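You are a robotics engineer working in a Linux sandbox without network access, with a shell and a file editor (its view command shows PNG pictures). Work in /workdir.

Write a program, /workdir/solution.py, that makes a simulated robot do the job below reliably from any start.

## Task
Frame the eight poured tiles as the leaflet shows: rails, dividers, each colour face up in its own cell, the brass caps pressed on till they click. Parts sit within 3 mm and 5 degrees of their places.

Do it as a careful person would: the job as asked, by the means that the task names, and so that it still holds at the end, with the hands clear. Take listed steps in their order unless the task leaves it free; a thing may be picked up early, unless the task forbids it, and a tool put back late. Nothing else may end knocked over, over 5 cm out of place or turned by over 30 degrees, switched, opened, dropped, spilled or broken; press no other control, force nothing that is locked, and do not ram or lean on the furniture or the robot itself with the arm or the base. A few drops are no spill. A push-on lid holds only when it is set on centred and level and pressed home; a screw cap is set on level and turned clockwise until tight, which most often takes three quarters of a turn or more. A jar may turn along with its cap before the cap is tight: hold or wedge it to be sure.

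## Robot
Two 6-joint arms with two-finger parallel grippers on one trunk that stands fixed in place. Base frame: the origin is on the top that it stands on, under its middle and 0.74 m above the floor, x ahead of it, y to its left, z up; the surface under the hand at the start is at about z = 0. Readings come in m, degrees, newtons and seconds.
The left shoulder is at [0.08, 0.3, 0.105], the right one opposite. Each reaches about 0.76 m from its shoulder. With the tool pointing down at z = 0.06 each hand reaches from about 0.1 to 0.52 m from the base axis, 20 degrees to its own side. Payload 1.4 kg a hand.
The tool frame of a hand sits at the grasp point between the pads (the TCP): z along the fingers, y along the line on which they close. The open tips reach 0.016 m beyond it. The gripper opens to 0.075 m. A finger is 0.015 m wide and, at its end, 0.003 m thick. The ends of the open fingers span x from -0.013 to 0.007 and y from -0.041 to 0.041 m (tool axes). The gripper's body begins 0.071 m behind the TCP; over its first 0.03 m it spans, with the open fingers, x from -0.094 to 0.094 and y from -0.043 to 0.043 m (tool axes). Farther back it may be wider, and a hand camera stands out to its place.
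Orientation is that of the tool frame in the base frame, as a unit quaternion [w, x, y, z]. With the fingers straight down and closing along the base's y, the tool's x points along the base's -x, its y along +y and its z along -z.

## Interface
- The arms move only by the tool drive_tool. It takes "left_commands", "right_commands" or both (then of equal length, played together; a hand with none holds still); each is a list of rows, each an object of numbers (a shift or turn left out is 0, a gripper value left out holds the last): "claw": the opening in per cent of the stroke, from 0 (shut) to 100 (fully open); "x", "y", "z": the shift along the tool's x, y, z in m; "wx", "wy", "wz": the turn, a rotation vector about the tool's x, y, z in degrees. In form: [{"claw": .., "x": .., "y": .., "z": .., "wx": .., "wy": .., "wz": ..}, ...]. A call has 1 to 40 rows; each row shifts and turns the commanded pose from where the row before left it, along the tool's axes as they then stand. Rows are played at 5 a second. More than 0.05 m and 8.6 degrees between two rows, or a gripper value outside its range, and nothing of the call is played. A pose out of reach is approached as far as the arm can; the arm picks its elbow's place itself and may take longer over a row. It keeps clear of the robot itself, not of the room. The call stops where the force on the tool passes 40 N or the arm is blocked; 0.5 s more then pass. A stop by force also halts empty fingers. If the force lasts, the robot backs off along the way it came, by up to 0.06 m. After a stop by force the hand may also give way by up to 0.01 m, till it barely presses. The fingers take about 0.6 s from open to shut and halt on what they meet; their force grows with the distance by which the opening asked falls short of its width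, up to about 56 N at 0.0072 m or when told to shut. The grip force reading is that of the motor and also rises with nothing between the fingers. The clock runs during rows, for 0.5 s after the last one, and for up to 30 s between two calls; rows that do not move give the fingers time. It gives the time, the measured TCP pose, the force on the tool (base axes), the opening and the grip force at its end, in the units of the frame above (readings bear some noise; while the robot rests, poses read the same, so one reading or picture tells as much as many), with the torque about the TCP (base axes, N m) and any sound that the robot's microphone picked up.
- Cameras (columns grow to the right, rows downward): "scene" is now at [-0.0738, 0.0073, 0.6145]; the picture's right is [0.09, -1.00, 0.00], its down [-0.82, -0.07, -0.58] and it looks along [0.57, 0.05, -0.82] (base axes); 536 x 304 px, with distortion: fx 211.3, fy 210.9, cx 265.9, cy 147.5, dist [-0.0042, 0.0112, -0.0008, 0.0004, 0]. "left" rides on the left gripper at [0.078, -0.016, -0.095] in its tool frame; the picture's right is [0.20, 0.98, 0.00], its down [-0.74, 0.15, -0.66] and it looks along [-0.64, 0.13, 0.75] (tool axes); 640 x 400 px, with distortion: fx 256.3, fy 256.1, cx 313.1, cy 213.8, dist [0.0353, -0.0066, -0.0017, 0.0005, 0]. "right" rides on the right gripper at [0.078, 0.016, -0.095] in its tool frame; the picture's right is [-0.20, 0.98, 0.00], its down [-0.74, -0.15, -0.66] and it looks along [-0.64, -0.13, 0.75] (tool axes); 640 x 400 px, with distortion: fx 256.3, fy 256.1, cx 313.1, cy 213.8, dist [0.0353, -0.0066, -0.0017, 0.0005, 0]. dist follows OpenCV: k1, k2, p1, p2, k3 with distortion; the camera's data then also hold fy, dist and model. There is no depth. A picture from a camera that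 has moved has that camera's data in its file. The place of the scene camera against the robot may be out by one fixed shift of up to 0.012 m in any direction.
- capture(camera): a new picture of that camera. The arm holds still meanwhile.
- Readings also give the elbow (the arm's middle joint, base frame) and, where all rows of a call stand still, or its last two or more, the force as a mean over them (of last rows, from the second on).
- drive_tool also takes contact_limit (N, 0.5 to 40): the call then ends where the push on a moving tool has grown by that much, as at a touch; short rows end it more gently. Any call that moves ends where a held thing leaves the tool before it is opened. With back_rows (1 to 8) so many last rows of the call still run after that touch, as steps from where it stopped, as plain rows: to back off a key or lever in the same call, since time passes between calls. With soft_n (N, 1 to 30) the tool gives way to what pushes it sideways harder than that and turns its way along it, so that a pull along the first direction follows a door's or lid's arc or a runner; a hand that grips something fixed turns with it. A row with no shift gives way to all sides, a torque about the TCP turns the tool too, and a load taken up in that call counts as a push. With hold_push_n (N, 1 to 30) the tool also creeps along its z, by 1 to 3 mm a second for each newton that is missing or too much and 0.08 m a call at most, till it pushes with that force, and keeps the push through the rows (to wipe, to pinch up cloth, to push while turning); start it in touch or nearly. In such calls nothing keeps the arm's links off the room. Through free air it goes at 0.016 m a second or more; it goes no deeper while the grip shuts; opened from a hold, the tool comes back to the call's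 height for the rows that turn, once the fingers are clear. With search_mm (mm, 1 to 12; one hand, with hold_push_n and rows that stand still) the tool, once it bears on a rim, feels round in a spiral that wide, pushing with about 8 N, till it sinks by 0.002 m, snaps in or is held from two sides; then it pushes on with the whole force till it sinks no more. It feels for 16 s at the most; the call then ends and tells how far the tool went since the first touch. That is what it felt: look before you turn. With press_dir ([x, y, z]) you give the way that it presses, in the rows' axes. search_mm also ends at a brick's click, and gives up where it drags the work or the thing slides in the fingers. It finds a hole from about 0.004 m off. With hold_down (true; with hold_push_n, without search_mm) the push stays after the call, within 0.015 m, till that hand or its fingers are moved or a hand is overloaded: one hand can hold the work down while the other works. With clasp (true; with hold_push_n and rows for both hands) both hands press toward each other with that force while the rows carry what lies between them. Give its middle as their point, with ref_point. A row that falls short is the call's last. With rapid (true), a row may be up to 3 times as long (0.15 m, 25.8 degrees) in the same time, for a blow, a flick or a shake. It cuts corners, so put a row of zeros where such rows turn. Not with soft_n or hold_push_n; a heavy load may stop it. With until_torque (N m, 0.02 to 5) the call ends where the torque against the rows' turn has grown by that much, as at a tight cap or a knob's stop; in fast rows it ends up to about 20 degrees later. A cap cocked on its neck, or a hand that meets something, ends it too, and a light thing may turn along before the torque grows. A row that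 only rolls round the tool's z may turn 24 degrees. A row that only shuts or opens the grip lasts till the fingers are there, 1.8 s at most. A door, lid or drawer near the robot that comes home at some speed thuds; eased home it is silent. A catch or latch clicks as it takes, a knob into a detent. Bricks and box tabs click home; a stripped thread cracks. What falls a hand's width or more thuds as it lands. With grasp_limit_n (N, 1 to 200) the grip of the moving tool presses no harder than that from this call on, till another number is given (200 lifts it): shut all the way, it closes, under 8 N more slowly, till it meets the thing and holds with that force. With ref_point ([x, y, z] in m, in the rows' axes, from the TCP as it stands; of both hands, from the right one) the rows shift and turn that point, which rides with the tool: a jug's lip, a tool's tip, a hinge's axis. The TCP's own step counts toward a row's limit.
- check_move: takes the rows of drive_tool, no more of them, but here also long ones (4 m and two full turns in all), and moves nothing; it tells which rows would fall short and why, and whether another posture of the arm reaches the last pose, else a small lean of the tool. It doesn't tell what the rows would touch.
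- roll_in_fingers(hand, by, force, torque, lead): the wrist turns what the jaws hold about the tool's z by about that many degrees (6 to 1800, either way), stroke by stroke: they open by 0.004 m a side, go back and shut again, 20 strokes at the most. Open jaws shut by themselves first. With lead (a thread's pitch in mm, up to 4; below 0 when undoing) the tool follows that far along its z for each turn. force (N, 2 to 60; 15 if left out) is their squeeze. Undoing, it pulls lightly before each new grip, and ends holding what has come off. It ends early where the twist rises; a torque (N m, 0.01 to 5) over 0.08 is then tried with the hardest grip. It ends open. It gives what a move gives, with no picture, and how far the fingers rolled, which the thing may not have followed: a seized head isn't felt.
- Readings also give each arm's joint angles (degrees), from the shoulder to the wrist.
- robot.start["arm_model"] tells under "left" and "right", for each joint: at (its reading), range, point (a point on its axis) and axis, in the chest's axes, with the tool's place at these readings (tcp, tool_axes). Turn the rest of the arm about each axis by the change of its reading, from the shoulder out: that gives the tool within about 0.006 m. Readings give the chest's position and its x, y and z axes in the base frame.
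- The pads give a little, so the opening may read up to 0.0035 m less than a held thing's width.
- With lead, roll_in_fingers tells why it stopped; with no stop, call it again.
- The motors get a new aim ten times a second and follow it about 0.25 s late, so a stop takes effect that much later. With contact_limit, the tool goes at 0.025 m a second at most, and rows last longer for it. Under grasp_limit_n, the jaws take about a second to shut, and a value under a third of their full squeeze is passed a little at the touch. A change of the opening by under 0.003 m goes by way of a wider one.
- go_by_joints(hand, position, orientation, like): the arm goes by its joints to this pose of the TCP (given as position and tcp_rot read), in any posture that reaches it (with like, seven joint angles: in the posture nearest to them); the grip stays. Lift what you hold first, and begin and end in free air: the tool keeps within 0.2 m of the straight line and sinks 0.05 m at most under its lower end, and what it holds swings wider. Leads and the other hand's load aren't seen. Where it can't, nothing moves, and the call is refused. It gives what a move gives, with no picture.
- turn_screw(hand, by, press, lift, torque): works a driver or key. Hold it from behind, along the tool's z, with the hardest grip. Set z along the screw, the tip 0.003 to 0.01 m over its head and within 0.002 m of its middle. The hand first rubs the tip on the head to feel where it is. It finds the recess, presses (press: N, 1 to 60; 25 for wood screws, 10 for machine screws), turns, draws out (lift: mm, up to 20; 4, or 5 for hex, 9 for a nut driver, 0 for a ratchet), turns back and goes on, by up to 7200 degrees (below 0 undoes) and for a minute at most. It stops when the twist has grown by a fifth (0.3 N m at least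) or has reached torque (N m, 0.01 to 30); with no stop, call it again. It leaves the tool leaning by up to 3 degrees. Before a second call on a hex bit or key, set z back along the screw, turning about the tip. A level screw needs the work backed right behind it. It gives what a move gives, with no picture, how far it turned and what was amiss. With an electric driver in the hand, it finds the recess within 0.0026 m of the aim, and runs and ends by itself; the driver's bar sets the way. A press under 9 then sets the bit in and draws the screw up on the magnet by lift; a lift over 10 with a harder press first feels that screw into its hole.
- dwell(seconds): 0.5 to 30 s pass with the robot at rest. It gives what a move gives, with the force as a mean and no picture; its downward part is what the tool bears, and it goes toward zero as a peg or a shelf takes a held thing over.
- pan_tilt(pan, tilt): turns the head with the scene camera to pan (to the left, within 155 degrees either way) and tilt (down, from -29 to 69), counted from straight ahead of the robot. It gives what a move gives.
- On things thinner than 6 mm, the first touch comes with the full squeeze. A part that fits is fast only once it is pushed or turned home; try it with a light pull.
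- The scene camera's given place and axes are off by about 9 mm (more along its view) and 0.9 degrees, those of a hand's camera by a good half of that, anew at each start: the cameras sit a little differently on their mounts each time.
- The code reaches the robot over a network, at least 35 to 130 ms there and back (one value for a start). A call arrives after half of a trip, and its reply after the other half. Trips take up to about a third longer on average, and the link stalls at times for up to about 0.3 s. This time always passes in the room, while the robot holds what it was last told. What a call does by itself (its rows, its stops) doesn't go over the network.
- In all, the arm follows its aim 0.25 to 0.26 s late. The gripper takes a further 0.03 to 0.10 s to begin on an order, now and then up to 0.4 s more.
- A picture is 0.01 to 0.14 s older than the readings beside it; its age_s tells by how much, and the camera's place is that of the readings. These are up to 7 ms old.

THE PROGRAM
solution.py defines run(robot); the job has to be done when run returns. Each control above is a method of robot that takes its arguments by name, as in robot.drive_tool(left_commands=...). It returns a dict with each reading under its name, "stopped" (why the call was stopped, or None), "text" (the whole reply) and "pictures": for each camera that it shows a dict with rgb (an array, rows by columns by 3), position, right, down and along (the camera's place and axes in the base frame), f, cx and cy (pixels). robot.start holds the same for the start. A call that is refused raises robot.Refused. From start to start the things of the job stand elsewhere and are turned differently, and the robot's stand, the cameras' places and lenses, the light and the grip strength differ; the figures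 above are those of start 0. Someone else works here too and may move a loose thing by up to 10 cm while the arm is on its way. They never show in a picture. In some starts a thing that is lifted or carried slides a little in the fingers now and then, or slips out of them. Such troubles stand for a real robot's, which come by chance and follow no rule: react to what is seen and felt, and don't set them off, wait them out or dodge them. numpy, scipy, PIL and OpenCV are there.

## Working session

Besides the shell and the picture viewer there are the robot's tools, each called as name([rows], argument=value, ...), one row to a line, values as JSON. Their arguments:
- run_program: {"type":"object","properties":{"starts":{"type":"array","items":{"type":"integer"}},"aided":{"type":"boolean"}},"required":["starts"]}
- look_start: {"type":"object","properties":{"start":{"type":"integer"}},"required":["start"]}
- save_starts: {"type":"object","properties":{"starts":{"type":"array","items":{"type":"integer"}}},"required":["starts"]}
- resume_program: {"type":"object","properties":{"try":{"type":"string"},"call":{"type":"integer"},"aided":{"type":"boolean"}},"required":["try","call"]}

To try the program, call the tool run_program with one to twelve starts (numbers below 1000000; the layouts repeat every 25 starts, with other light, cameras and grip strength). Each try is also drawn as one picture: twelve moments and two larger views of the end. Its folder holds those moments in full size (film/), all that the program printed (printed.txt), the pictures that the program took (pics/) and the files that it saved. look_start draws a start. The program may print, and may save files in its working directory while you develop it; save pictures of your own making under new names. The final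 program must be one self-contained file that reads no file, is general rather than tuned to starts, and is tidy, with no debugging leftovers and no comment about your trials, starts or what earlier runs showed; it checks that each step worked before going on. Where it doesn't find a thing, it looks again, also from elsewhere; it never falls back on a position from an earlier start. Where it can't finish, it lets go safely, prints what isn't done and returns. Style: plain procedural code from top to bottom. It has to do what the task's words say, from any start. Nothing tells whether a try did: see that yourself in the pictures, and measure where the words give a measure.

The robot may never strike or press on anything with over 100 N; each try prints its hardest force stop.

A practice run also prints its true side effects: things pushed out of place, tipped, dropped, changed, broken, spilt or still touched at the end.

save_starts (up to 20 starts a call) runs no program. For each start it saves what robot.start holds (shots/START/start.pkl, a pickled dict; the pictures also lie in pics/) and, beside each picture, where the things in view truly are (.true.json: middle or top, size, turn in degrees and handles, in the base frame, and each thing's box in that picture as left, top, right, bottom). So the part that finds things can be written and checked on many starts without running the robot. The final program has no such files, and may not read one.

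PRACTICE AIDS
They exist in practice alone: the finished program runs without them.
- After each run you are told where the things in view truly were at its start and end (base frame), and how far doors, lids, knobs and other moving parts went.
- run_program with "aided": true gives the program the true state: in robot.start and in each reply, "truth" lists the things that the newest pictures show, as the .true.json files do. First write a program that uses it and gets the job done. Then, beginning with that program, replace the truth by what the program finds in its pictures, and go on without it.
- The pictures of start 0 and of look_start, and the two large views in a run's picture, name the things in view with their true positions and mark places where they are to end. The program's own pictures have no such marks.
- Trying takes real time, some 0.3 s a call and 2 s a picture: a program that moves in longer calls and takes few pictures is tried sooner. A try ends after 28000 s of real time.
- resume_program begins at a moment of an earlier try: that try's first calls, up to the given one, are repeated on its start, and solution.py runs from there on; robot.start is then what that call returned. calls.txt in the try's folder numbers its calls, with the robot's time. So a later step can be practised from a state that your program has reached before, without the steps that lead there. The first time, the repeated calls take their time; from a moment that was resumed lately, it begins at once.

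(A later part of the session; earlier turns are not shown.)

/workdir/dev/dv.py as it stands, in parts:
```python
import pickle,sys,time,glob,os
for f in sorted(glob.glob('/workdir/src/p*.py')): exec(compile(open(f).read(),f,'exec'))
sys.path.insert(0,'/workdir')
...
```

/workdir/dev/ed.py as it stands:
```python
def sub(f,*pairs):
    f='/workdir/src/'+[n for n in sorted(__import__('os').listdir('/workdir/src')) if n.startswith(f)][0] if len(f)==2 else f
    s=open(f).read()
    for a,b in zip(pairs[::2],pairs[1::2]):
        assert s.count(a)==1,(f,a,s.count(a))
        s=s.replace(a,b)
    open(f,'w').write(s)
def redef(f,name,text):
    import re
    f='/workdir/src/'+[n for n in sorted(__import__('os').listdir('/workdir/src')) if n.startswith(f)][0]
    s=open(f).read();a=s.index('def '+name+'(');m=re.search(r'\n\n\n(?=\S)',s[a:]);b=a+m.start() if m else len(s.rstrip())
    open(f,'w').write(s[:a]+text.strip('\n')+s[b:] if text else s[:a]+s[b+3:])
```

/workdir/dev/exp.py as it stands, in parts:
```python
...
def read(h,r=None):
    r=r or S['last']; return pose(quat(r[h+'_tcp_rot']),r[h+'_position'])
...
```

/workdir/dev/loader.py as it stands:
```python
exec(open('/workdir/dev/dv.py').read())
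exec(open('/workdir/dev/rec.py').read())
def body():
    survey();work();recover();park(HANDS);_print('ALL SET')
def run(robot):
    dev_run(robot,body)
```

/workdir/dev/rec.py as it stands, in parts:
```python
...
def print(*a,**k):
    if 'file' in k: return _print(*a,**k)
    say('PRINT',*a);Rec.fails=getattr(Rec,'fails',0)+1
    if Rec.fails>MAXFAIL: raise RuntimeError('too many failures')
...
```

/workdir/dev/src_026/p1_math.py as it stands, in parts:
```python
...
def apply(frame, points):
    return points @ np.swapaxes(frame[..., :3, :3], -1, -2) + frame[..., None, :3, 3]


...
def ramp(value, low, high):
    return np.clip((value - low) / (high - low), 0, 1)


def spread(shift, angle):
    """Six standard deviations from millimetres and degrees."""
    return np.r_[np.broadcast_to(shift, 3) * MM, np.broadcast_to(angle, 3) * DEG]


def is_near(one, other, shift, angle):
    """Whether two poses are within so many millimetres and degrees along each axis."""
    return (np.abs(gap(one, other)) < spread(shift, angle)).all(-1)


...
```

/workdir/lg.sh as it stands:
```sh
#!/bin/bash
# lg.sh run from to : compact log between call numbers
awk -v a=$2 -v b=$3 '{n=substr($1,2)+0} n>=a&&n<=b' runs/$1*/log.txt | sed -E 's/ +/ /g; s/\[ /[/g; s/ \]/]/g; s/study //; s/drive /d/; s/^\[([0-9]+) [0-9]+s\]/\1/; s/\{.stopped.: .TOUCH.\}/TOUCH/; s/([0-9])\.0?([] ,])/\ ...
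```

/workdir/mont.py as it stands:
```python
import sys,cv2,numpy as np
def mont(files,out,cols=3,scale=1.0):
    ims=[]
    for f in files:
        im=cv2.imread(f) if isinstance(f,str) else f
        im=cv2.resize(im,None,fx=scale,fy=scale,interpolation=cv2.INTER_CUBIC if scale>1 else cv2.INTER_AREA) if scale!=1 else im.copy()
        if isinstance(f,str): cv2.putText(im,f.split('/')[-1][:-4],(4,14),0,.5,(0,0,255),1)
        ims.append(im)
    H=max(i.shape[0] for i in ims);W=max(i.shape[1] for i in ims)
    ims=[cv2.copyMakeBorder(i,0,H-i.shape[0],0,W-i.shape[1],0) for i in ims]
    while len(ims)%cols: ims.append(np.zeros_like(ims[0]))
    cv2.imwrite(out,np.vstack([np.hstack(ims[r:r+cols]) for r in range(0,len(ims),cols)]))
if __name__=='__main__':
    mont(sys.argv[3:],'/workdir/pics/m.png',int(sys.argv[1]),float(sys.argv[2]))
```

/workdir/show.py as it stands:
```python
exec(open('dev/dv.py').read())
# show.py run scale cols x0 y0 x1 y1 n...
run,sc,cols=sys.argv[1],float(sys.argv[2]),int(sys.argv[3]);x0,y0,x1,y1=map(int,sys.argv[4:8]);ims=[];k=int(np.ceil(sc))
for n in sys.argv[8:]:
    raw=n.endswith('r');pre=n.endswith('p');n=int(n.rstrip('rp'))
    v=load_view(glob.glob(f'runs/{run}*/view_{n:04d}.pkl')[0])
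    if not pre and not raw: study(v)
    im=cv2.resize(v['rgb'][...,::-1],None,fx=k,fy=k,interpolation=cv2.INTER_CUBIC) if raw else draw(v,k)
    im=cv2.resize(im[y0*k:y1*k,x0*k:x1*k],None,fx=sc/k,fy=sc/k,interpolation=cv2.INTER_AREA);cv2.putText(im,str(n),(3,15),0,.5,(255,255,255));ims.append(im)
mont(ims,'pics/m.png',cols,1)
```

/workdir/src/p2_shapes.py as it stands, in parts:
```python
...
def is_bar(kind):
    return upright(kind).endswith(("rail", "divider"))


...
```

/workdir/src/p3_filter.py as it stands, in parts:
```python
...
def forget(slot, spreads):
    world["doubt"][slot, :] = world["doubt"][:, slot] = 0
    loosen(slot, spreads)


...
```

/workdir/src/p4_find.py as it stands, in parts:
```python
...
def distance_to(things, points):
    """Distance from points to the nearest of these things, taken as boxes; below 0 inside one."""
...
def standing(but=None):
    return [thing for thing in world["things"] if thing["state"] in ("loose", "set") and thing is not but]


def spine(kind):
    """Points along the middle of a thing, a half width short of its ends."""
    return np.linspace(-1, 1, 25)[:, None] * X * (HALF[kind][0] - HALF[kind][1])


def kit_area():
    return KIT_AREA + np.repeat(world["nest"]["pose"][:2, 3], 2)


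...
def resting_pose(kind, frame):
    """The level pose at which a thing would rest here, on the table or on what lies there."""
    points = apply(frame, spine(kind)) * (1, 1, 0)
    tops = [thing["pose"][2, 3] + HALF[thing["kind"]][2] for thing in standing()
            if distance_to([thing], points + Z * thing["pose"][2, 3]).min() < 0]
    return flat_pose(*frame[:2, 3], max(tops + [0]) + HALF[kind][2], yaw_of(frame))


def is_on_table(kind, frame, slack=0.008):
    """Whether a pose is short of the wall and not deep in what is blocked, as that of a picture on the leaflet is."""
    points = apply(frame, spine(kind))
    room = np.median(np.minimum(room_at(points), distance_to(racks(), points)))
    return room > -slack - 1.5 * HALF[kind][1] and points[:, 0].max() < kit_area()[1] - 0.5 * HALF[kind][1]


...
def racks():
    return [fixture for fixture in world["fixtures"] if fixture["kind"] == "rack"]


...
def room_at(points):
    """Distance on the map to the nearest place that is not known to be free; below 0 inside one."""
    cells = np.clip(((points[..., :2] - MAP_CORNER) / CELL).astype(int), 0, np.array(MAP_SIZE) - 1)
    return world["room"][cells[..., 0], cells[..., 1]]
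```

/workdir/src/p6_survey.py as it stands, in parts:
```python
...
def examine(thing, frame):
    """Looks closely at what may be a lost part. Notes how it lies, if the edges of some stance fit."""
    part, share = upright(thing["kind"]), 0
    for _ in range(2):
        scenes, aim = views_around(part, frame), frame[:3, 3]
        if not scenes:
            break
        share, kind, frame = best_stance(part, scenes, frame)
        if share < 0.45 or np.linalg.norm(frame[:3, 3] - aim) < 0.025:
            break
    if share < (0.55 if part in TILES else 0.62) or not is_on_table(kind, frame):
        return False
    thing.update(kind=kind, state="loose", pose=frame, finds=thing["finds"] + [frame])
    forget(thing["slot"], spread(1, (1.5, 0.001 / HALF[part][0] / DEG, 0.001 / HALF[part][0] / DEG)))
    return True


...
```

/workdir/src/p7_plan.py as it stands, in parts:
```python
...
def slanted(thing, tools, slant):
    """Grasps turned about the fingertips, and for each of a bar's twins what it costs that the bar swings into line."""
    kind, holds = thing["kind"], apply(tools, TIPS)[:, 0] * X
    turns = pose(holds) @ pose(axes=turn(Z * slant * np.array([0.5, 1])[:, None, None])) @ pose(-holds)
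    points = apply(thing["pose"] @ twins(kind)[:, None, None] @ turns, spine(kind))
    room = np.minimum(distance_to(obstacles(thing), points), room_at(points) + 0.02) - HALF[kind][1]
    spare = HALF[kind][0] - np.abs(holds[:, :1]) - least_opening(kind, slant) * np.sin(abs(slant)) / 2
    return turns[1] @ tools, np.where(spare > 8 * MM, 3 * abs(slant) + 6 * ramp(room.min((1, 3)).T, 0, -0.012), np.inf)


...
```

```bash
cd /workdir; for s in 126 137 138 168 172; do echo == $s; ./lg.sh 027_start$s 26 9999 230 | grep -v "^.*drive . 2 0.0 200" | tail -42; done
```

```text
== 126
39 EXAMINED True short divider [561 -501 3] tilt 1 from [561 -499] [([0.566, -0.508, 0.005], 55, 0)]
39 plan short divider [561 -501] NONE 
39 PEER [560.63 -500.52 2.86]
40 dr 8 56.9 F [-7.2, 2.8, -3.6] op 0.0747 
41 r 0.82 cam 1.6 
41 plan short divider [561 -501] NONE 
41 PEER [560.6 -500.71 3.01]
42 dr 5 44.1 F [-5.2, 0.4, -1.8] op 0.0747 
43 r 0.79 cam 1.1 
43 plan short divider [560 -501] NONE 
43 PEER [560.49 -500.93 2.75]
44 dr 2 47.8 F [5.9, 0.4, 2] op 0.0747 
45 r 0.95 cam 0.9 
45 plan short divider [560 -501] rR c12.5 p40 s35 h2 [129 -505 5]
46 dr 2 0 200 F [-3.2, 0.4, -0.5] op 0.0588 
47 dr 9 126.6 F [-7.2, 0.4, -1.7] op 0.0588 
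48 r 0.89 cam 1.5 
49 PEEK before [561.5 -501.3 2.9] 55 [([0.566, -0.508, 0.005], 55, 0)]
50 dr 2 0 200 F [-3.4, 0.7, -1.3] op 0.0421 
51 dr 2 39 F [6.5, -1, 0.7] op 0.0421 
52 r 0.94 cam 0.7 
53 dr 1 3.6 F [-5, 0.1, -0.7] op 0.0421 
54 dr 3 9.2 12 F [-3.8, 0.2, 0.2] op 0.0421 
55 dr 2 0 200 F [3.4, -0.1, 3] op 0.0106 
55 pinch [2.8 -0.2 15.3] op [0.0749, 0.0106]
56 PEEK after [563.8 -501.5 5.2] 89.6 [([0.569, -0.511, 0.005], 91, 3)]
57 dr 3 37.2 F [-6.7, 1.4, -1.6] op 0.0106 
58 r 0.00 cam 0 held 58:0.86:0.84 slid [-1.1 0.4 0.2] 
58 PUT short divider 1 [129 -505 5]
59 dr 35 403.5 F [-0.5, -0.2, 0.4] op 0.0105 
60 r 0.00 cam 0 held 58:0.81:0.89 slid [0.1 0.2 0.2] 
61 dr 8 35.8 7 F [2.1, -1.2, 1.2] op 0.0105 TOUCH
62 dr 3 10.9 7 F [-0.4, 1.1, 0.3] op 0.0105 TOUCH
63 dr 2 0 200 F [-1, 1, -1] op 0.0228 
64 dr 3 39.9 F [-0.3, 0.2, -1.5] op 0.0228 
64 plan short divider [128 -507] r c0.3 p15 h-17 
65 dr 2 0 200 F [-0.6, 1.2, -0.4] op 0.0339 
66 dr 5 23.9 F [1.4, -1.7, 0.3] op 0.0339 
67 r 1.00 cam 0.9 
67 DIRECT
68 dr 12 415 F [-2.8, -0.8, 3.5] op 0.0339 
68 real 440.108274936676
== 137
26 r 0.94 cam 1.6 
28 r 0.95 cam 1.7 
28 plan short rail [673 -241] rR c8.9 p40 s48 h17 [561 -320 6]
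29 dr 2 0 200 F [0.3, 0.7, -0.3] op 0.0751 
30 dr 10 202.6 F [-8.3, -2, -1.2] op 0.0751 
31 r 0.95 cam 1.2 
32 PEEK before [673.2 -241.4 6] 104.4 [([0.664, -0.242, 0.006], -76, 0)]
33 dr 2 0 200 F [-3.8, 0, 0.1] op 0.0751 
34 dr 2 36 F [-8.2, -1.5, -0.7] op 0.0751 
35 r 0.92 cam 0.8 
36 dr 1 2.5 F [0.9, 0.3, 0.9] op 0.0751 
37 dr 3 11.6 12 F [2.6, -0.1, 3.1] op 0.0748 
38 dr 2 0 200 F [-3.9, 0, -0.4] op 0.0209 
38 pinch [-7.7 -12.4 22.4] op [0.0752, 0.0209]
39 PEEK after [686 -232.8 6.3] 152 [([0.674, -0.231, 0.006], -28, 0)]
40 dr 2 34.8 F [-8.9, -1.7, -1.5] op 0 
40 PRINT F the short rail slipped out
41 dr 2 0 200 F [-0.1, 0.5, -0.8] op 0.0319 
42 dr 2 31.4 F [-4.9, -1.2, -0.6] op 0.0319 
42 SEARCH short rail [686.85 -232.94 40.71]
43 dr 5 98.2 F [5.9, 0.6, 2.1] op 0.0319 
44 r 0.00 cam 0 
45 dr 29 1246.2 F [1.9, 2.4, -3.5] op 0.0319 
46 s 0.98 cam 0.3 
47 dr 28 1097.1 F [-6.8, -2.4, -2.9] op 0.0319 
48 r 0.98 cam 2.2 
49 dr 19 72.2 F [6, 1.4, -0.7] op 0.0319 
50 r 0.89 cam 1.8 
51 dr 8 25.5 F [-7.1, -1.2, -1.5] op 0.0319 
52 r 0.00 cam 0 
52 EXAMINED True short rail [683 -229 6] tilt 1 from [682 -231] [([0.673, -0.23, 0.006], -28, 0)]
52 plan short rail [683 -229] r c1.9 p40 h30 
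53 dr 2 0 200 F [-3, 0.2, -0.2] op 0.044 
54 dr 5 49.5 F [7, 1.5, 0.4] op 0.044 
55 r 0.69 cam 1.4 
55 DIRECT
56 dr 34 1394.5 F [-1.1, -0.7, 1.5] op 0.044 
56 real 297.00234293937683
== 138
27 r 0.96 cam 2.7 
29 r 0.97 cam 2.4 
29 plan short divider [654 -501] rR c9 p43 r10 s34 h-15 [547 -426 5]
30 dr 2 0 200 F [0.1, 0.8, -0.1] op 0.0578 
31 dr 11 282.4 F [6.3, -0.1, 1.2] op 0.0578 
32 r 0.96 cam 2.4 
33 PEEK before [654.6 -500.8 5] 72.6 [([0.63, -0.497, 0.005], -108, 0)]
34 dr 2 0 200 F [-1.2, 0.9, 0] op 0.0459 
35 dr 2 36.9 F [-7.7, 2, -0.3] op 0.0459 
36 r 0.94 cam 0.6 
37 dr 1 2.7 F [9.1, -2, -0.5] op 0.0459 
38 dr 2 7.2 12 F [0.7, -0.3, 1.9] op 0.0459 
39 dr 1 1 12 F [-2.5, 0.8, 0.6] op 0.0459 
40 dr 2 0 200 F [4.1, -0.7, 1.2] op 0.011 
40 pinch [14.7 7.7 11.5] op [0.0749, 0.011]
41 PEEK after [648.1 -502.3 4.4] 106.9 [([0.624, -0.5, 0.006], -74, 11)]
42 dr 3 36.1 F [-0.7, 0.7, -0.7] op 0.011 
43 r 1.00 cam 0.6 held 81:0.09:0.11 slid [0 -0 -0] ['short divider:81:0.09']
43 r 1.00 cam 0.1 held 63:0.97:0.91 slid [-0.3 -0.2 -0.4] 
43 REFIT short divider 0.09 0.97 [-4 -0.3 1.6 1.4 3.6 -0.8]
43 PUT short divider 1 [547 -426 5]
44 dr 9 123.6 F [3.2, -0.5, -1.1] op 0.0109 
45 r 0.99 cam 1.7 held 63:0.95:0.91 slid [-0.1 0 -0.3] 
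46 dr 7 30.7 7 F [-1.3, 0.2, -0.7] op 0.0109 TOUCH
47 dr 2 8.3 7 F [1.3, -0.4, -1.4] op 0.0109 TOUCH
48 dr 2 0 200 F [0.7, -0.2, -0.7] op 0.0199 
49 dr 3 38.9 F [-0.4, 0.2, -1.4] op 0.0199 
50 dr 2 29 F [-2.5, 0.1, -2.6] op 0.0199 
50 plan short divider [554 -431] r c0.4 p20 h-16 
51 dr 2 0 200 F [-0.1, 0.3, -1.4] op 0.0341 
52 dr 4 24.3 F [-2.1, -0.3, -1.2] op 0.0341 
53 r 0.99 cam 1.7 
53 DIRECT
54 dr 24 987.2 F [-0.9, -3, 2.8] op 0.0341 
54 real 268.2843132019043
== 168
26 r 0.97 cam 3.2 
28 r 0.95 cam 4.4 
28 SEARCH short divider [0 0 0]
29 dr 9 345.9 F [1, 0.1, 2.8] op 0.0753 
30 r 0.86 cam 3.6 
31 dr 28 1050.4 F [2.9, 1.9, -5.3] op 0.0753 
32 dl 33 850.2 F [1.9, -0.4, 0.7] op 0.075 
33 l 0.97 cam 3.1 
34 dl 12 45.5 F [-0.1, -0.9, 2.1] op 0.075 
35 l 0.96 cam 1.1 
36 dl 3 40.5 F [-2.4, 1.1, -1.8] op 0.075 
37 l 0.97 cam 0.6 
37 EXAMINED True short divider on its side [291 245 6] tilt 3 from [281 249] [([0.438, 0.058, 0.005], -54, 0)]
37 Traceback (most recent call last):
37 real 225.45353746414185
== 172
26 r 0.95 cam 1.3 
28 r 0.99 cam 2.3 
28 plan short divider [522 -386] rR c9.6 p20 r-10 s34 h23 [557 -318 5]
29 dr 2 0 200 F [1.8, 2, 1.9] op 0.058 
30 dr 13 276.4 F [-7.4, 0.4, -1.2] op 0.058 
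31 r 0.93 cam 0.7 
32 PEEK before [522.1 -385.6 5] 82.6 [([0.526, -0.379, 0.005], -97, 0)]
33 dr 2 0 200 F [1.8, -0.1, 0.9] op 0.0441 
34 dr 2 37.4 F [5.9, -0.1, 0.3] op 0.0441 
35 r 0.97 cam 1.7 
36 dr 1 2.7 F [-4.3, 0.9, -0.7] op 0.0441 
37 dr 2 8.4 12 F [0.2, 0, 0.8] op 0.0441 
38 dr 2 0 200 F [2.5, 0, 7.4] op 0 
38 PRINT F the fingers missed the short divider
39 dr 2 34.1 F [-7.2, -0.1, -2.2] op 0 
39 SEARCH short divider [521.99 -385.57 5]
40 dr 7 114.1 F [5.3, 1.4, 2.2] op 0 
41 r 1.00 cam 1.8 
42 dr 11 48.7 F [6.8, 2.4, 1] op 0 
43 r 0.99 cam 2.8 
44 dr 7 44.5 F [5, 2.2, -0.1] op 0 
45 r 0.94 cam 1.1 
46 dr 4 38.7 F [-7.4, -0.2, -1.9] op 0 
47 r 0.95 cam 0.6 
47 EXAMINED True short divider [524 -385 5] tilt 1 from [523 -383] [([0.528, -0.378, 0.005], -78, 0)]
47 plan short divider [524 -385] r c6 p40 h32 
48 dr 2 0 200 F [1.1, 1.5, 0.3] op 0.0338 
49 dr 11 42 F [2.1, 0.7, 1.1] op 0.0338 
50 r 0.93 cam 1.2 
50 DIRECT
51 dr 30 933.9 F [3.8, 1.7, -3.3] op 0.0338 
51 real 302.25698137283325
```

```bash
cd /workdir; export OPENBLAS_NUM_THREADS=1; python3 - <<'E'
exec(open('/workdir/dev/ed.py').read())
redef('p4','is_on_table','''def may_lie(kind, frame, slack=0.008):
    """Whether a pose is short of the wall, outside the frame's own parts, and not deep in what the map has as blocked."""
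    points, fixed = apply(frame, spine(kind)), [thing for thing in standing() if thing["state"] == "set"]
    return (points[:, 0].max() < kit_area()[1] - 0.5 * HALF[kind][1] and np.median(distance_to(fixed + racks(), points)) > 0
            and np.median(room_at(points)) > -slack - 1.5 * HALF[kind][1])
''')
import glob
for f in glob.glob('/workdir/src/p*.py'):
    s=open(f).read();open(f,'w').write(s.replace('is_on_table','may_lie'))
sub('p7','''    return turns[1] @ tools, np.where(spare > 8 * MM, 3 * abs(slant) + 6 * ramp(room.min((1, 3)).T, 0, -0.012), np.inf)''',
'''    costs = abs(slant) * (3 + 30 * np.abs(tools[:, 2:3, 1])) + 6 * ramp(room.min((1, 3)).T, 0, -0.012)
    return turns[1] @ tools, np.where(spare > 8 * MM, costs, np.inf)''')
E
grep -n "may_lie" src/*.py; ./lg.sh 027_start126 26 40 200; python3 show.py 027_start168 1 2 0 0 640 400 30r 33r 35r 37r
```

```text
src/p4_find.py:172:def may_lie(kind, frame, slack=0.008):
src/p4_find.py:185:        if may_lie(kind, frame):
src/p4_find.py:195:        if lost(kind) and free and may_lie(kind, frame, 0.03):
src/p4_find.py:198:            if samples >= 5 and share > 0.5 and share + score > 0.95 and may_lie(kind, fitted, 0.03):
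src/p6_survey.py:182:    if share < (0.55 if part in TILES else 0.62) or not may_lie(kind, frame):
26 r 0.91 cam 4.4 
28 r 0.98 cam 2.2 
28 plan short divider [558 -501] rR c9.4 p40 s48 h24 [544 -374 5]
29 dr 2 0 200 F [0, -0.2, 0.5] op 0.0747 
30 dr 13 329 F [-6.5, 1, -0.9] op 0.0747 
31 r 0.63 cam 6.9 
31 PRINT F the short divider is not where it was
31 SEARCH short divider [557.46 -500.97 5]
32 dr 18 158.4 F [-5.8, 1.1, -2.4] op 0.0747 
33 r 0.99 cam 3 
34 dr 3 62.3 F [7.5, -0.7, 1.3] op 0.0747 
35 r 0.99 cam 1 
36 dr 11 10.2 F [-6, 0.2, -1.3] op 0.0747 
37 r 0.96 cam 3 
38 dr 7 16.1 F [-6.8, 2.5, -2.1] op 0.0747 
39 r 0.94 cam 1.6 
39 EXAMINED True short divider [561 -501 3] tilt 1 from [561 -499] [([0.566, -0.508, 0.005], 55, 0)]
39 plan short divider [561 -501] NONE 
39 PEER [560.63 -500.52 2.86]
40 dr 8 56.9 F [-7.2, 2.8, -3.6] op 0.0747 
```

```bash
cd /workdir; export OPENBLAS_NUM_THREADS=1; python3 - <<'E'
exec(open('/workdir/dev/ed.py').read())
sub('p6','''    thing.update(kind=kind, state="loose", pose=frame, finds=thing["finds"] + [frame])
    forget(thing["slot"], spread(1, (1.5, 0.001 / HALF[part][0] / DEG, 0.001 / HALF[part][0] / DEG)))
''','''    rest, sway = resting_pose(kind, frame), 0.001 / HALF[part][0] / DEG
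    thing.update(kind=kind, state="loose", pose=frame, finds=thing["finds"] + [frame])
    forget(thing["slot"], spread(1, (1.5, sway, sway)))
    if is_near(frame, rest, 3.5, 4):
        lay(thing, rest, 1.5, sway)
''')
E
cp dev/loader.py solution.py; python3 -c "exec(open('/workdir/dev/dv.py').read())"
```

```text
(no output)
```

run_program(starts=[151,162,163,193,170,197], aided=true)

```text
start 151: the program ran to its end; ended at 766 s after 466 calls; force stops 0; side effects: none; picture: runs/028_start151/film.png
truly, at the start (base frame, m): long frame rail middle [0.515, -0.053, 0.006], turned -90.0 degrees; short frame rail middle [0.272, -0.262, 0.006], turned -6.0 degrees; long frame rail middle [0.144, -0.134, 0.006], turned -95.0 degrees; short frame rail middle [0.309, -0.325, 0.006], turned 9.0 degrees; long divider middle [0.389, -0.417, 0.005], turned -3.0 degrees; short divider middle [0.437, -0.326, 0.005], turned -67.0 degrees; short divider middle [0.566, -0.508, 0.005], turned 55.0 degrees; short divider middle [0.578, -0.275, 0.005], turned 13.0 degrees; teal poured tile middle [0.275, 0.215, 0.01], turned 104.0 degrees; gold poured tile middle [0.593, 0.256, 0.01], turned 109.0 degrees; cream poured tile middle [0.404, 0.241, 0.01], turned 173.0 degrees; green poured tile middle [0.054, 0.163, 0.01], turned -64.0 degrees; blue poured tile middle [0.357, 0.161, 0.01], turned -34.0 degrees; purple poured tile middle [0.114, 0.083, 0.01], turned 90.0 degrees; pink poured tile middle [0.219, -0.042, 0.01], turned 94.0 degrees; red poured tile middle [0.347, 0.335, 0.01], turned -160.0 degrees
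truly, at the end (base frame, m): long frame rail middle [0.293, -0.076, 0.019], turned -90.0 degrees; short frame rail middle [0.364, -0.209, 0.019], turned 0.0 degrees; long frame rail middle [0.432, -0.075, 0.019], turned -90.0 degrees; short frame rail middle [0.362, 0.058, 0.019], turned 0.0 degrees; long divider middle [0.362, -0.075, 0.018], turned 90.0 degrees; short divider middle [0.362, -0.011, 0.018], turned 0.0 degrees; short divider middle [0.362, -0.075, 0.018], turned 180.0 degrees; short divider middle [0.363, -0.139, 0.018], turned 0.0 degrees; teal poured tile middle [0.275, 0.215, 0.01], turned 104.0 degrees; gold poured tile middle [0.593, 0.256, 0.01], turned 109.0 degrees; cream poured tile middle [0.404, 0.241, 0.01], turned 173.0 degrees; green poured tile middle [0.054, 0.163, 0.01], turned -64.0 degrees; blue poured tile middle [0.357, 0.161, 0.01], turned -34.0 degrees; purple poured tile middle [0.114, 0.083, 0.01], turned 90.0 degrees; pink poured tile middle [0.219, -0.042, 0.01], turned 94.0 degrees; red poured tile middle [0.347, 0.335, 0.01], turned -160.0 degrees
/workdir/src/p8_skills.py:20: RuntimeWarning: invalid value encountered in arcsin
  return np.arcsin(abs(frame[:3, 1] @ thing["pose"][:3, 0])) * is_bar(thing["kind"])
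work
    print(f"Trying again: {trouble}")
    ~~~~~^^^^^^^^^^^^^^^^^^^^^^^^^^^^
  File "<string>", line 87, in print
RuntimeError: too many failures

start 162: the program ran to its end; ended at 758 s after 499 calls; force stops 0; side effects: none; picture: runs/028_start162/film.png
truly, at the start (base frame, m): long frame rail middle [0.512, 0.019, 0.006], turned -91.0 degrees; short frame rail middle [0.664, -0.242, 0.006], turned -76.0 degrees; long frame rail middle [0.241, 0.048, 0.006], turned -96.0 degrees; short frame rail middle [0.194, -0.203, 0.006], turned -77.0 degrees; long divider middle [0.389, -0.351, 0.005], turned 4.0 degrees; short divider middle [0.341, -0.248, 0.005], turned 68.0 degrees; short divider middle [0.467, -0.216, 0.005], turned -92.0 degrees; short divider middle [0.413, -0.228, 0.005], turned -93.0 degrees; teal poured tile middle [0.068, 0.098, 0.01], turned -7.0 degrees; gold poured tile middle [0.162, 0.296, 0.01], turned -140.0 degrees; cream poured tile middle [0.417, 0.379, 0.01], turned 115.0 degrees; green poured tile middle [0.284, 0.269, 0.01], turned -34.0 degrees; blue poured tile middle [0.154, -0.016, 0.01], turned -60.0 degrees; purple poured tile middle [0.519, 0.363, 0.01], turned -29.0 degrees; pink poured tile middle [0.246, 0.397, 0.01], turned 9.0 degrees; red poured tile middle [0.407, 0.247, 0.01], turned -139.0 degrees
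truly, at the end (base frame, m): long frame rail middle [0.293, 0.025, 0.019], turned -90.0 degrees; short frame rail middle [0.363, -0.108, 0.019], turned 0.0 degrees; long frame rail middle [0.432, 0.025, 0.019], turned -90.0 degrees; short frame rail middle [0.362, 0.158, 0.019], turned 0.0 degrees; long divider middle [0.362, 0.026, 0.018], turned 90.0 degrees; short divider middle [0.362, -0.038, 0.018], turned 0.0 degrees; short divider middle [0.361, 0.09, 0.018], turned 180.0 degrees; short divider middle [0.362, 0.026, 0.018], turned 180.0 degrees; teal poured tile middle [0.068, 0.098, 0.01], turned -7.0 degrees; gold poured tile middle [0.162, 0.296, 0.01], turned -140.0 degrees; cream poured tile middle [0.417, 0.379, 0.01], turned 115.0 degrees; blue poured tile middle [0.154, -0.016, 0.01], turned -60.0 degrees; purple poured tile middle [0.519, 0.363, 0.01], turned -29.0 degrees; pink poured tile middle [0.246, 0.397, 0.01], turned 9.0 degrees; red poured tile middle [0.407, 0.247, 0.01], turned -139.0 degrees; corner cap middle [0.294, -0.108, 0.032], turned -1.0 degrees
/workdir/src/p8_skills.py:20: RuntimeWarning: invalid value encountered in arcsin
  return np.arcsin(abs(frame[:3, 1] @ thing["pose"][:3, 0])) * is_bar(thing["kind"])
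   ~~~~~~~~~~~~^^
Refused: NaN is not a number from 0 to 100

start 163: the program ran to its end; ended at 1262 s after 699 calls; force stops 0; side effects: none; picture: runs/028_start163/film.png
truly, at the start (base frame, m): long frame rail middle [0.503, -0.179, 0.006], turned -89.0 degrees; short frame rail middle [0.274, -0.362, 0.006], turned 8.0 degrees; long frame rail middle [0.243, -0.143, 0.006], turned -85.0 degrees; short frame rail middle [0.283, -0.415, 0.006], turned 1.0 degrees; long divider middle [0.187, -0.483, 0.005], turned -16.0 degrees; short divider middle [0.426, -0.436, 0.005], turned -104.0 degrees; short divider middle [0.521, -0.493, 0.005], turned 159.0 degrees; short divider middle [0.63, -0.497, 0.005], turned -108.0 degrees; teal poured tile middle [0.116, 0.092, 0.01], turned 152.0 degrees; gold poured tile middle [0.226, 0.256, 0.01], turned 102.0 degrees; cream poured tile middle [0.459, 0.115, 0.01], turned 34.0 degrees; green poured tile middle [0.121, -0.04, 0.01], turned 77.0 degrees; blue poured tile middle [0.362, 0.23, 0.01], turned 102.0 degrees; purple poured tile middle [0.489, 0.214, 0.01], turned 120.0 degrees; pink poured tile middle [0.28, 0.092, 0.01], turned 81.0 degrees; red poured tile middle [0.358, 0.121, 0.01], turned 125.0 degrees
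truly, at the end (base frame, m): long frame rail middle [0.294, -0.175, 0.019], turned -90.0 degrees; short frame rail middle [0.364, -0.309, 0.019], turned 0.0 degrees; long frame rail middle [0.433, -0.175, 0.019], turned -90.0 degrees; short frame rail middle [0.364, -0.042, 0.019], turned 0.0 degrees; long divider middle [0.363, -0.174, 0.018], turned 90.0 degrees; short divider middle [0.363, -0.11, 0.018], turned 0.0 degrees; short divider middle [0.364, -0.238, 0.018], turned -180.0 degrees; short divider middle [0.362, -0.174, 0.018], turned 0.0 degrees; teal poured tile middle [0.116, 0.092, 0.01], turned 152.0 degrees; gold poured tile middle [0.226, 0.256, 0.01], turned 102.0 degrees; cream poured tile middle [0.459, 0.115, 0.01], turned 34.0 degrees; green poured tile middle [0.121, -0.04, 0.01], turned 77.0 degrees; blue poured tile middle [0.362, 0.23, 0.01], turned 102.0 degrees; purple poured tile middle [0.489, 0.214, 0.01], turned 120.0 degrees; pink poured tile middle [0.28, 0.092, 0.01], turned 81.0 degrees; red poured tile middle [0.358, 0.121, 0.01], turned 125.0 degrees
/workdir/src/p8_skills.py:20: RuntimeWarning: invalid value encountered in arcsin
  return np.arcsin(abs(frame[:3, 1] @ thing["pose"][:3, 0])) * is_bar(thing["kind"])
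work
    print(f"Trying again: {trouble}")
    ~~~~~^^^^^^^^^^^^^^^^^^^^^^^^^^^^
  File "<string>", line 87, in print
RuntimeError: too many failures

start 193: the program ran to its end; ended at 834 s after 342 calls; force stops 0; side effects: none; picture: runs/028_start193/film.png
truly, at the start (base frame, m): long frame rail middle [0.513, 0.324, 0.006], turned -89.0 degrees; short frame rail middle [0.298, 0.125, 0.006], turned 0.0 degrees; long frame rail middle [0.196, 0.382, 0.006], turned -102.0 degrees; short frame rail middle [0.301, 0.084, 0.006], turned -180.0 degrees; long divider middle [0.248, -0.044, 0.005], turned -178.0 degrees; short divider middle [0.438, 0.058, 0.005], turned -54.0 degrees; short divider middle [0.569, -0.122, 0.005], turned 46.0 degrees; short divider middle [0.598, 0.092, 0.005], turned 42.0 degrees; teal poured tile middle [0.41, 0.751, 0.01], turned -140.0 degrees; gold poured tile middle [0.294, 0.549, 0.01], turned -124.0 degrees; cream poured tile middle [0.524, 0.651, 0.01], turned -122.0 degrees; green poured tile middle [0.258, 0.704, 0.01], turned -91.0 degrees; blue poured tile middle [0.397, 0.661, 0.01], turned 12.0 degrees; purple poured tile middle [0.494, 0.54, 0.01], turned -91.0 degrees; pink poured tile middle [0.387, 0.555, 0.01], turned 121.0 degrees; red poured tile middle [0.093, 0.594, 0.01], turned 174.0 degrees
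truly, at the end (base frame, m): long frame rail middle [0.433, 0.324, 0.019], turned -90.0 degrees; short frame rail middle [0.364, 0.457, 0.019], turned 0.0 degrees; long frame rail middle [0.294, 0.324, 0.019], turned 90.0 degrees; short frame rail middle [0.364, 0.191, 0.019], turned -180.0 degrees; long divider middle [0.248, -0.044, 0.005], turned -178.0 degrees; short divider middle [0.438, 0.058, 0.005], turned -54.0 degrees; short divider middle [0.569, -0.122, 0.005], turned 46.0 degrees; short divider middle [0.598, 0.092, 0.005], turned 42.0 degrees; teal poured tile middle [0.41, 0.751, 0.01], turned -140.0 degrees; gold poured tile middle [0.294, 0.549, 0.01], turned -124.0 degrees; cream poured tile middle [0.524, 0.651, 0.01], turned -122.0 degrees; green poured tile middle [0.258, 0.704, 0.01], turned -91.0 degrees; blue poured tile middle [0.397, 0.661, 0.01], turned 12.0 degrees; purple poured tile middle [0.494, 0.54, 0.01], turned -91.0 degrees; pink poured tile middle [0.387, 0.555, 0.01], turned 121.0 degrees; red poured tile middle [0.093, 0.594, 0.01], turned 174.0 degrees
/workdir/src/p8_skills.py:20: RuntimeWarning: invalid value encountered in arcsin
  return np.arcsin(abs(frame[:3, 1] @ thing["pose"][:3, 0])) * is_bar(thing["kind"])
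   ~~~~~~~~~~~~^^
Refused: NaN is not a number from 0 to 100

start 170: the program ran to its end; ended at 737 s after 398 calls; force stops 0; side effects: none; picture: runs/028_start170/film.png
truly, at the start (base frame, m): long frame rail middle [0.51, 0.025, 0.006], turned -90.0 degrees; short frame rail middle [0.15, -0.044, 0.006], turned 94.0 degrees; long frame rail middle [0.23, 0.025, 0.006], turned -84.0 degrees; short frame rail middle [0.18, -0.197, 0.006], turned 153.0 degrees; long divider middle [0.343, -0.285, 0.005], turned 0.0 degrees; short divider middle [0.359, -0.209, 0.005], turned -77.0 degrees; short divider middle [0.459, -0.202, 0.005], turned 74.0 degrees; short divider middle [0.501, -0.331, 0.005], turned -161.0 degrees; teal poured tile middle [0.411, 0.31, 0.01], turned 10.0 degrees; gold poured tile middle [0.295, 0.305, 0.01], turned 163.0 degrees; cream poured tile middle [0.501, 0.218, 0.01], turned -103.0 degrees; green poured tile middle [0.194, 0.281, 0.01], turned -32.0 degrees; blue poured tile middle [0.257, 0.395, 0.01], turned 52.0 degrees; purple poured tile middle [0.529, 0.355, 0.01], turned 163.0 degrees; pink poured tile middle [0.408, 0.409, 0.01], turned 99.0 degrees; red poured tile middle [0.363, 0.223, 0.01], turned -148.0 degrees
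truly, at the end (base frame, m): long frame rail middle [0.294, 0.025, 0.019], turned -90.0 degrees; short frame rail middle [0.363, 0.159, 0.019], turned -180.0 degrees; long frame rail middle [0.433, 0.026, 0.019], turned -90.0 degrees; short frame rail middle [0.364, -0.108, 0.019], turned -180.0 degrees; long divider middle [0.363, 0.027, 0.018], turned 90.0 degrees; short divider middle [0.363, 0.09, 0.018], turned 180.0 degrees; short divider middle [0.364, -0.037, 0.018], turned 0.0 degrees; short divider middle [0.363, 0.027, 0.018], turned -180.0 degrees; teal poured tile middle [0.395, 0.122, 0.023], turned 90.0 degrees; gold poured tile middle [0.295, 0.305, 0.01], turned 163.0 degrees; cream poured tile middle [0.501, 0.218, 0.01], turned -103.0 degrees; green poured tile middle [0.194, 0.281, 0.01], turned -32.0 degrees; blue poured tile middle [0.257, 0.395, 0.01], turned 52.0 degrees; purple poured tile middle [0.529, 0.355, 0.01], turned 163.0 degrees; pink poured tile middle [0.408, 0.409, 0.01], turned 99.0 degrees; red poured tile middle [0.363, 0.223, 0.01], turned -148.0 degrees
/workdir/src/p8_skills.py:20: RuntimeWarning: invalid value encountered in arcsin
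  return np.arcsin(abs(frame[:3, 1] @ thing["pose"][:3, 0])) * is_bar(thing["kind"])
work
    print(f"Trying again: {trouble}")
    ~~~~~^^^^^^^^^^^^^^^^^^^^^^^^^^^^
  File "<string>", line 87, in print
RuntimeError: too many failures

start 197: the program ran to its end; ended at 1183 s after 715 calls; force stops 0; side effects: none; picture: runs/028_start197/film.png
truly, at the start (base frame, m): long frame rail middle [0.511, 0.013, 0.006], turned -88.0 degrees; short frame rail middle [0.409, -0.335, 0.006], turned -166.0 degrees; long frame rail middle [0.179, 0.014, 0.006], turned -100.0 degrees; short frame rail middle [0.3, -0.22, 0.006], turned 8.0 degrees; long divider middle [0.343, -0.285, 0.005], turned 0.0 degrees; short divider middle [0.426, -0.211, 0.005], turned -87.0 degrees; short divider middle [0.458, -0.212, 0.005], turned -90.0 degrees; short divider middle [0.526, -0.379, 0.005], turned -97.0 degrees; teal poured tile middle [0.388, 0.242, 0.01], turned 115.0 degrees; gold poured tile middle [0.276, 0.226, 0.01], turned -136.0 degrees; cream poured tile middle [0.485, 0.442, 0.01], turned 51.0 degrees; blue poured tile middle [0.302, 0.333, 0.01], turned 6.0 degrees; purple poured tile middle [0.501, 0.345, 0.01], turned 130.0 degrees; pink poured tile middle [0.487, 0.235, 0.01], turned -111.0 degrees; red poured tile middle [0.153, 0.226, 0.01], turned -135.0 degrees; corner cap middle [0.547, -0.254, 0.007], turned 43.0 degrees
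truly, at the end (base frame, m): long frame rail middle [0.433, 0.025, 0.019], turned -90.0 degrees; short frame rail middle [0.363, -0.108, 0.019], turned 180.0 degrees; long frame rail middle [0.293, 0.026, 0.019], turned -90.0 degrees; short frame rail middle [0.364, 0.159, 0.019], turned 0.0 degrees; long divider middle [0.362, 0.026, 0.018], turned 89.0 degrees; short divider middle [0.364, 0.09, 0.018], turned 180.0 degrees; short divider middle [0.362, -0.039, 0.018], turned 179.0 degrees; short divider middle [0.362, 0.026, 0.018], turned 0.0 degrees; teal poured tile middle [0.395, 0.121, 0.023], turned 89.0 degrees; gold poured tile middle [0.395, 0.058, 0.023], turned -90.0 degrees; cream poured tile middle [0.395, -0.005, 0.023], turned 90.0 degrees; green poured tile middle [0.266, 0.458, 0.01], turned 61.0 degrees; purple poured tile middle [0.501, 0.345, 0.01], turned 130.0 degrees; pink poured tile middle [0.487, 0.235, 0.01], turned -111.0 degrees; red poured tile middle [0.153, 0.226, 0.01], turned -135.0 degrees; corner cap middle [0.293, -0.107, 0.032], turned 88.0 degrees
/workdir/src/p8_skills.py:20: RuntimeWarning: invalid value encountered in arcsin
  return np.arcsin(abs(frame[:3, 1] @ thing["pose"][:3, 0])) * is_bar(thing["kind"])
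work
    print(f"Trying again: {trouble}")
    ~~~~~^^^^^^^^^^^^^^^^^^^^^^^^^^^^
  File "<string>", line 87, in print
RuntimeError: too many failures
```

```bash
cd /workdir; python3 - <<'E'
exec(open('/workdir/dev/ed.py').read())
sub('p8','''    return np.arcsin(abs(frame[:3, 1] @ thing["pose"][:3, 0])) * is_bar(thing["kind"])''','''    return np.arcsin(min(abs(frame[:3, 1] @ thing["pose"][:3, 0]), 0.8)) if is_bar(thing["kind"]) else 0.0''')
E
grep -n "arcsin\|arccos\|np.sqrt\|np.log" src/*.py | cut -c1-170; for s in 151 162 163 193 170 197; do echo == $s; ./lg.sh 028_start$s 0 9999 170 | grep -E "PRINT|real|SITS False|UNMATCHED|ADJUST|MAKEROOM|FINAL|EXAMINED|SEARCH|PUT|plan .*R |NONE" | grep -v NaN; done
```

```text
src/p2_shapes.py:234:        cross / (2 * np.sqrt(seen_power * wanted_power)) + cross / (seen_power + wanted_power),
src/p2_shapes.py:235:        0.75 * sharp / np.sqrt(seen_power * plain_power) * ramp(sharp / plain_power, 6, 22) * lone[keep, None]])
src/p3_filter.py:95:    loosen(rest, REST_SPREAD * np.sqrt(1 - kept ** 2))
src/p3_filter.py:146:    logs = np.log(np.asarray(colours, np.float32) + 15)
src/p3_filter.py:248:    blur = np.sqrt(np.diag(effects @ doubt @ effects.T) @ [25, 25, 10, 1, 1, 0.5]) * view["f"]
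src/p3_filter.py:295:    ratios = np.log((some + 1) / colours)
src/p6_survey.py:111:        points, light = apply(outer @ frame, face), np.log(view["image"].sum(2) + 30)
src/p6_survey.py:126:    share -= 0.2 * ramp(sunk, 2 * MM, 6 * MM) + 0.08 * ramp(np.arccos(min(frame[2, 2], 1)), 8 * DEG, 30 * DEG)
src/p7_plan.py:72:    pivots = np.outer((side * 180 + last_pitch) * DEG + np.arcsin(tools[:, 2, 0]), np.linspace(0, 1, len(angles)))
src/p8_skills.py:20:    return np.arcsin(min(abs(frame[:3, 1] @ thing["pose"][:3, 0]), 0.8)) if is_bar(thing["kind"]) else 0.0
src/p8_skills.py:75:    spin = turn(axis / np.sinc(np.arcsin(np.linalg.norm(axis)) / np.pi))
== 151
28 SEARCH cap [0 0 0]
38 EXAMINED True cap [225 -103 7] tilt 0 from [221 -101] []
164 PRINT Trying again: the short rail slipped out
166 SEARCH short rail [275.36 -249.44 41.22]
174 EXAMINED True short rail [270 -254 6] tilt 0 from [271 -253] [([0.265, -0.267, 0.006], -3, 0)]
410 plan short divider [574 -493] rR c9.2 p40 s48 h24 [532 -392 5]
422 PUT short divider 1 [532 -392 5]
466 real 1206.659791469574
== 162
172 plan short rail [659 -250] rR c8.7 p40 s48 h17 [556 -298 6]
184 PUT short rail 1 [556 -298 6]
312 plan long divider [385 -360] rR c7.1 p-0 r-10 h108 [209 -209 5]
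323 PUT long divider 1 [209 -209 5]
499 real 1238.4206743240356
== 163
28 SEARCH cap [0 0 0]
32 EXAMINED False cap [0 0 0] tilt 0 from [-43 -423] []
38 EXAMINED False cap [0 0 0] tilt 0 from [0 0] []
47 EXAMINED False cap [0 0 0] tilt 0 from [533 -531] []
53 EXAMINED True cap [552 -562 9] tilt 2 from [549 -557] []
267 PRINT Trying again: the cap is not where it was
267 SEARCH cap [553.73 -564.84 6.51]
275 EXAMINED True cap on its side [665 -351 8] tilt 6 from [647 -361] []
275 plan cap on its side [665 -351] rR c10.5 p47 r-10 h-3 [611 -423 8]
284 PRINT Trying again: the fingers did not get down around the cap on its side
285 plan cap on its side [665 -351] rR c11.4 p14 r18 h-2 [555 -445 8]
288 PRINT Trying again: the cap on its side is not where it was
288 SEARCH cap on its side [664.74 -351.48 6.98]
296 EXAMINED True cap on its side [664 -353 8] tilt 20 from [665 -351] []
296 plan cap on its side [664 -353] rR c9.5 p24 r18 h-1 [562 -390 8]
306 PRINT Trying again: the fingers missed the cap on its side
307 SEARCH cap on its side [664.13 -351.88 7.12]
315 EXAMINED True cap on its side [630 -347 7] tilt 8 from [627 -347] []
315 plan cap on its side [630 -347] rR c8 p33 r18 h-1 [530 -373 8]
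327 PUT cap on its side 1 [530 -373 8]
334 SEARCH cap on its side [529.59 -372.6 8]
342 EXAMINED True cap on its side [532 -373 8] tilt 0 from [531 -373] []
342 plan cap on its side [532 -373] rR c1 p36 h2 [378 -228 21]
353 PUT cap on its side 1 [378 -228 21]
360 SEARCH cap on its side [377.51 -227.82 21.05]
368 EXAMINED True cap [377 -223 20] tilt 0 from [376 -222] []
566 PRINT Trying again: the short divider does not go in
567 PUT short divider 1 [539 -494 5]
573 ADJUST long divider 1.2
590 SEARCH short divider [540.57 -494.11 4.97]
598 EXAMINED True short divider [541 -498 5] tilt 0 from [541 -497] [([0.524, -0.496, 0.005], 158, 0)]
634 plan short divider [648 -497] rR c9.2 p44 s48 h-14 [494 -465 5]
645 PUT short divider 1 [494 -465 5]
699 real 1963.0694069862366
== 193
28 SEARCH cap [0 0 0]
38 EXAMINED True cap [194 177 7] tilt 0 from [189 177] [([0.188, 0.18, 0.007], 156, 0)]
38 SEARCH short divider [0 0 0]
48 EXAMINED False short divider [0 0 0] tilt 0 from [320 236] [([0.438, 0.058, 0.005], -54, 0)]
54 EXAMINED False short divider [0 0 0] tilt 0 from [0 0] [([0.438, 0.058, 0.005], -54, 0)]
62 EXAMINED False short divider [0 0 0] tilt 0 from [358 183] [([0.438, 0.058, 0.005], -54, 0)]
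68 EXAMINED False short divider [0 0 0] tilt 0 from [364 266] [([0.438, 0.058, 0.005], -54, 0)]
78 EXAMINED False short divider [0 0 0] tilt 0 from [405 335] [([0.438, 0.058, 0.005], -54, 0)]
84 EXAMINED False short divider [0 0 0] tilt 0 from [405 223] [([0.438, 0.058, 0.005], -54, 0)]
92 EXAMINED False short divider [0 0 0] tilt 0 from [290 250] [([0.438, 0.058, 0.005], -54, 0)]
98 EXAMINED False short divider [0 0 0] tilt 0 from [406 353] [([0.438, 0.058, 0.005], -54, 0)]
106 EXAMINED False short divider [0 0 0] tilt 0 from [555 227] [([0.598, 0.092, 0.005], 42, 0)]
118 EXAMINED True short divider [561 301 1] tilt 14 from [557 335] [([0.598, 0.092, 0.005], 42, 0)]
118 SEARCH red [0 0 0]
128 EXAMINED False red [0 0 0] tilt 0 from [0 0] [([0.093, 0.594, 0.01], 174, 0)]
140 EXAMINED False red [0 0 0] tilt 0 from [99 485] [([0.093, 0.594, 0.01], 174, 0)]
148 EXAMINED True red [102 594 10] tilt 0 from [103 589] [([0.093, 0.594, 0.01], 174, 0)]
182 SEARCH cap [194.88 177.5 6.5]
190 EXAMINED True cap [194 177 7] tilt 0 from [195 177] []
342 real 1236.375009059906
== 170
28 SEARCH cap [0 0 0]
36 EXAMINED True cap [305 -195 7] tilt 0 from [296 -188] []
145 PRINT Trying again: the cap is not where it was
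145 SEARCH cap [305.49 -195.73 6.5]
156 EXAMINED True cap [232 -221 7] tilt 0 from [232 -220] []
327 plan short divider [500 -328] rR c4.6 p-0 r-10 h18 [467 -229 5]
338 PUT short divider 1 [467 -229 5]
398 real 1063.779292345047
== 197
34 PRINT Trying again: the long rail is not under the fingers
35 SEARCH long rail [195.5 18.15 6]
43 EXAMINED True long rail [98 14 6] tilt 0 from [98 11] [([0.081, 0.013, 0.006], -84, 0)]
125 plan short rail [432 -327] rR c5.3 p-5 r-10 h1 [344 -192 6]
136 PUT short rail 1 [344 -192 6]
290 r UNMATCHED 0.39 cam 0 
290 PRINT Trying again: the cap is not under the fingers
291 SEARCH cap [707.83 -188.41 6.5]
299 EXAMINED True cap [709 -188 7] tilt 0 from [696 -187] []
512 PRINT Trying again: the short divider does not go in
513 PUT short divider 1 [480 -203 5]
519 SEARCH short divider [477.08 -200.53 4.98]
527 EXAMINED True short divider [478 -203 5] tilt 0 from [476 -203] [([0.456, -0.212, 0.005], -91, 0)]
565 plan short divider [551 -369] rR c9.8 p48 s20 h33 [471 -272 5]
576 PUT short divider 1 [471 -272 5]
715 real 1819.343410730362
```

```bash
cd /workdir; export OPENBLAS_NUM_THREADS=1; ./lg.sh 028_start193 28 120 150 | grep -v " d[rl] "; python3 - <<'E'
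exec(open('dev/dv.py').read())
w=pickle.load(open(sorted(glob.glob('runs/028_start193/state_*exam*'))[-3],'rb'))[1];print([(f['kind'],f['pose'][:3,3]) for f in w['fixtures']],w['nest']['pose'][:3,3])
E
python3 show.py 028_start193 0.8 3 0 0 640 400 40r 42r 56r 70r 86r 100r 108r 114 116
```

```text
28 r 0.96 cam 4.8 
28 === BRING long rail [69 0]
28 SEARCH cap [0 0 0]
30 r 0.92 cam 2.9 
32 s 0.99 cam 0.4 
34 l 0.96 cam 0.8 
36 l 0.98 cam 1.4 
38 l 0.98 cam 0.3 
38 EXAMINED True cap [194 177 7] tilt 0 from [189 177] [([0.188, 0.18, 0.007], 156, 0)]
38 SEARCH short divider [0 0 0]
40 l 0.96 cam 1.6 
42 s 0.98 cam 0.2 
44 l 0.97 cam 1 
46 l 0.95 cam 0.9 
48 l 0.96 cam 0.6 
48 EXAMINED False short divider [0 0 0] tilt 0 from [320 236] [([0.438, 0.058, 0.005], -54, 0)]
50 l 0.92 cam 0.5 
52 l 1.00 cam 0.6 
54 l 0.98 cam 1.3 
54 EXAMINED False short divider [0 0 0] tilt 0 from [0 0] [([0.438, 0.058, 0.005], -54, 0)]
56 l 0.97 cam 0.9 
58 l 0.98 cam 0.7 
60 l 0.98 cam 0.8 
62 l 0.98 cam 1.3 
62 EXAMINED False short divider [0 0 0] tilt 0 from [358 183] [([0.438, 0.058, 0.005], -54, 0)]
64 l 0.93 cam 0.7 
66 l 0.98 cam 1.4 
68 l 0.96 cam 0.9 
68 EXAMINED False short divider [0 0 0] tilt 0 from [364 266] [([0.438, 0.058, 0.005], -54, 0)]
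71 r 0.94 cam 1.4 
74 l 0.99 cam 0.6 
76 l 0.93 cam 0.7 
78 l 0.97 cam 0.8 
78 EXAMINED False short divider [0 0 0] tilt 0 from [405 335] [([0.438, 0.058, 0.005], -54, 0)]
80 l 0.95 cam 0.6 
82 l 0.90 cam 0.5 
84 l 0.96 cam 0.4 
84 EXAMINED False short divider [0 0 0] tilt 0 from [405 223] [([0.438, 0.058, 0.005], -54, 0)]
86 l 0.96 cam 0.9 
88 l 0.97 cam 1 
90 l 0.96 cam 0.2 
92 l 0.96 cam 0.5 
92 EXAMINED False short divider [0 0 0] tilt 0 from [290 250] [([0.438, 0.058, 0.005], -54, 0)]
94 l 0.99 cam 1.1 
96 l 0.93 cam 0.4 
98 l 0.97 cam 0.8 
98 EXAMINED False short divider [0 0 0] tilt 0 from [406 353] [([0.438, 0.058, 0.005], -54, 0)]
100 l 0.98 cam 0.5 
102 l 0.97 cam 0.6 
104 l 0.97 cam 0.3 
106 l 0.97 cam 0.6 
106 EXAMINED False short divider [0 0 0] tilt 0 from [555 227] [([0.598, 0.092, 0.005], 42, 0)]
108 l 0.85 cam 1.7 
110 l 0.98 cam 0.6 
112 l 0.95 cam 0.3 
114 l 0.91 cam 0.7 
116 l 0.95 cam 0.2 
118 l 0.95 cam 0.4 
118 EXAMINED True short divider [561 301 1] tilt 14 from [557 335] [([0.598, 0.092, 0.005], 42, 0)]
118 SEARCH red [0 0 0]
120 l 1.00 cam 0.8 
[('rack', array([ 0.39, -0.16,  0.07])), ('leaflet', array([0.56, 0.38, 0.  ]))] [0.37 0.32 0.01]Traceback (most recent call last):
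  File "/workdir/show.py", line 6, in <module>
    v=load_view(glob.glob(f'runs/{run}*/view_{n:04d}.pkl')[0])
                ~~~~~~~~~~~~~~~~~~~~~~~~~~~~~~~~~~~~~~~~~~^^^
IndexError: list index out of range
```

```bash
cd /workdir; export OPENBLAS_NUM_THREADS=1; python3 show.py 028_start193 0.8 3 0 0 640 400 40r 42r 56r 71r 86r 100r 108r 114 116
```

```text
(no output)
```

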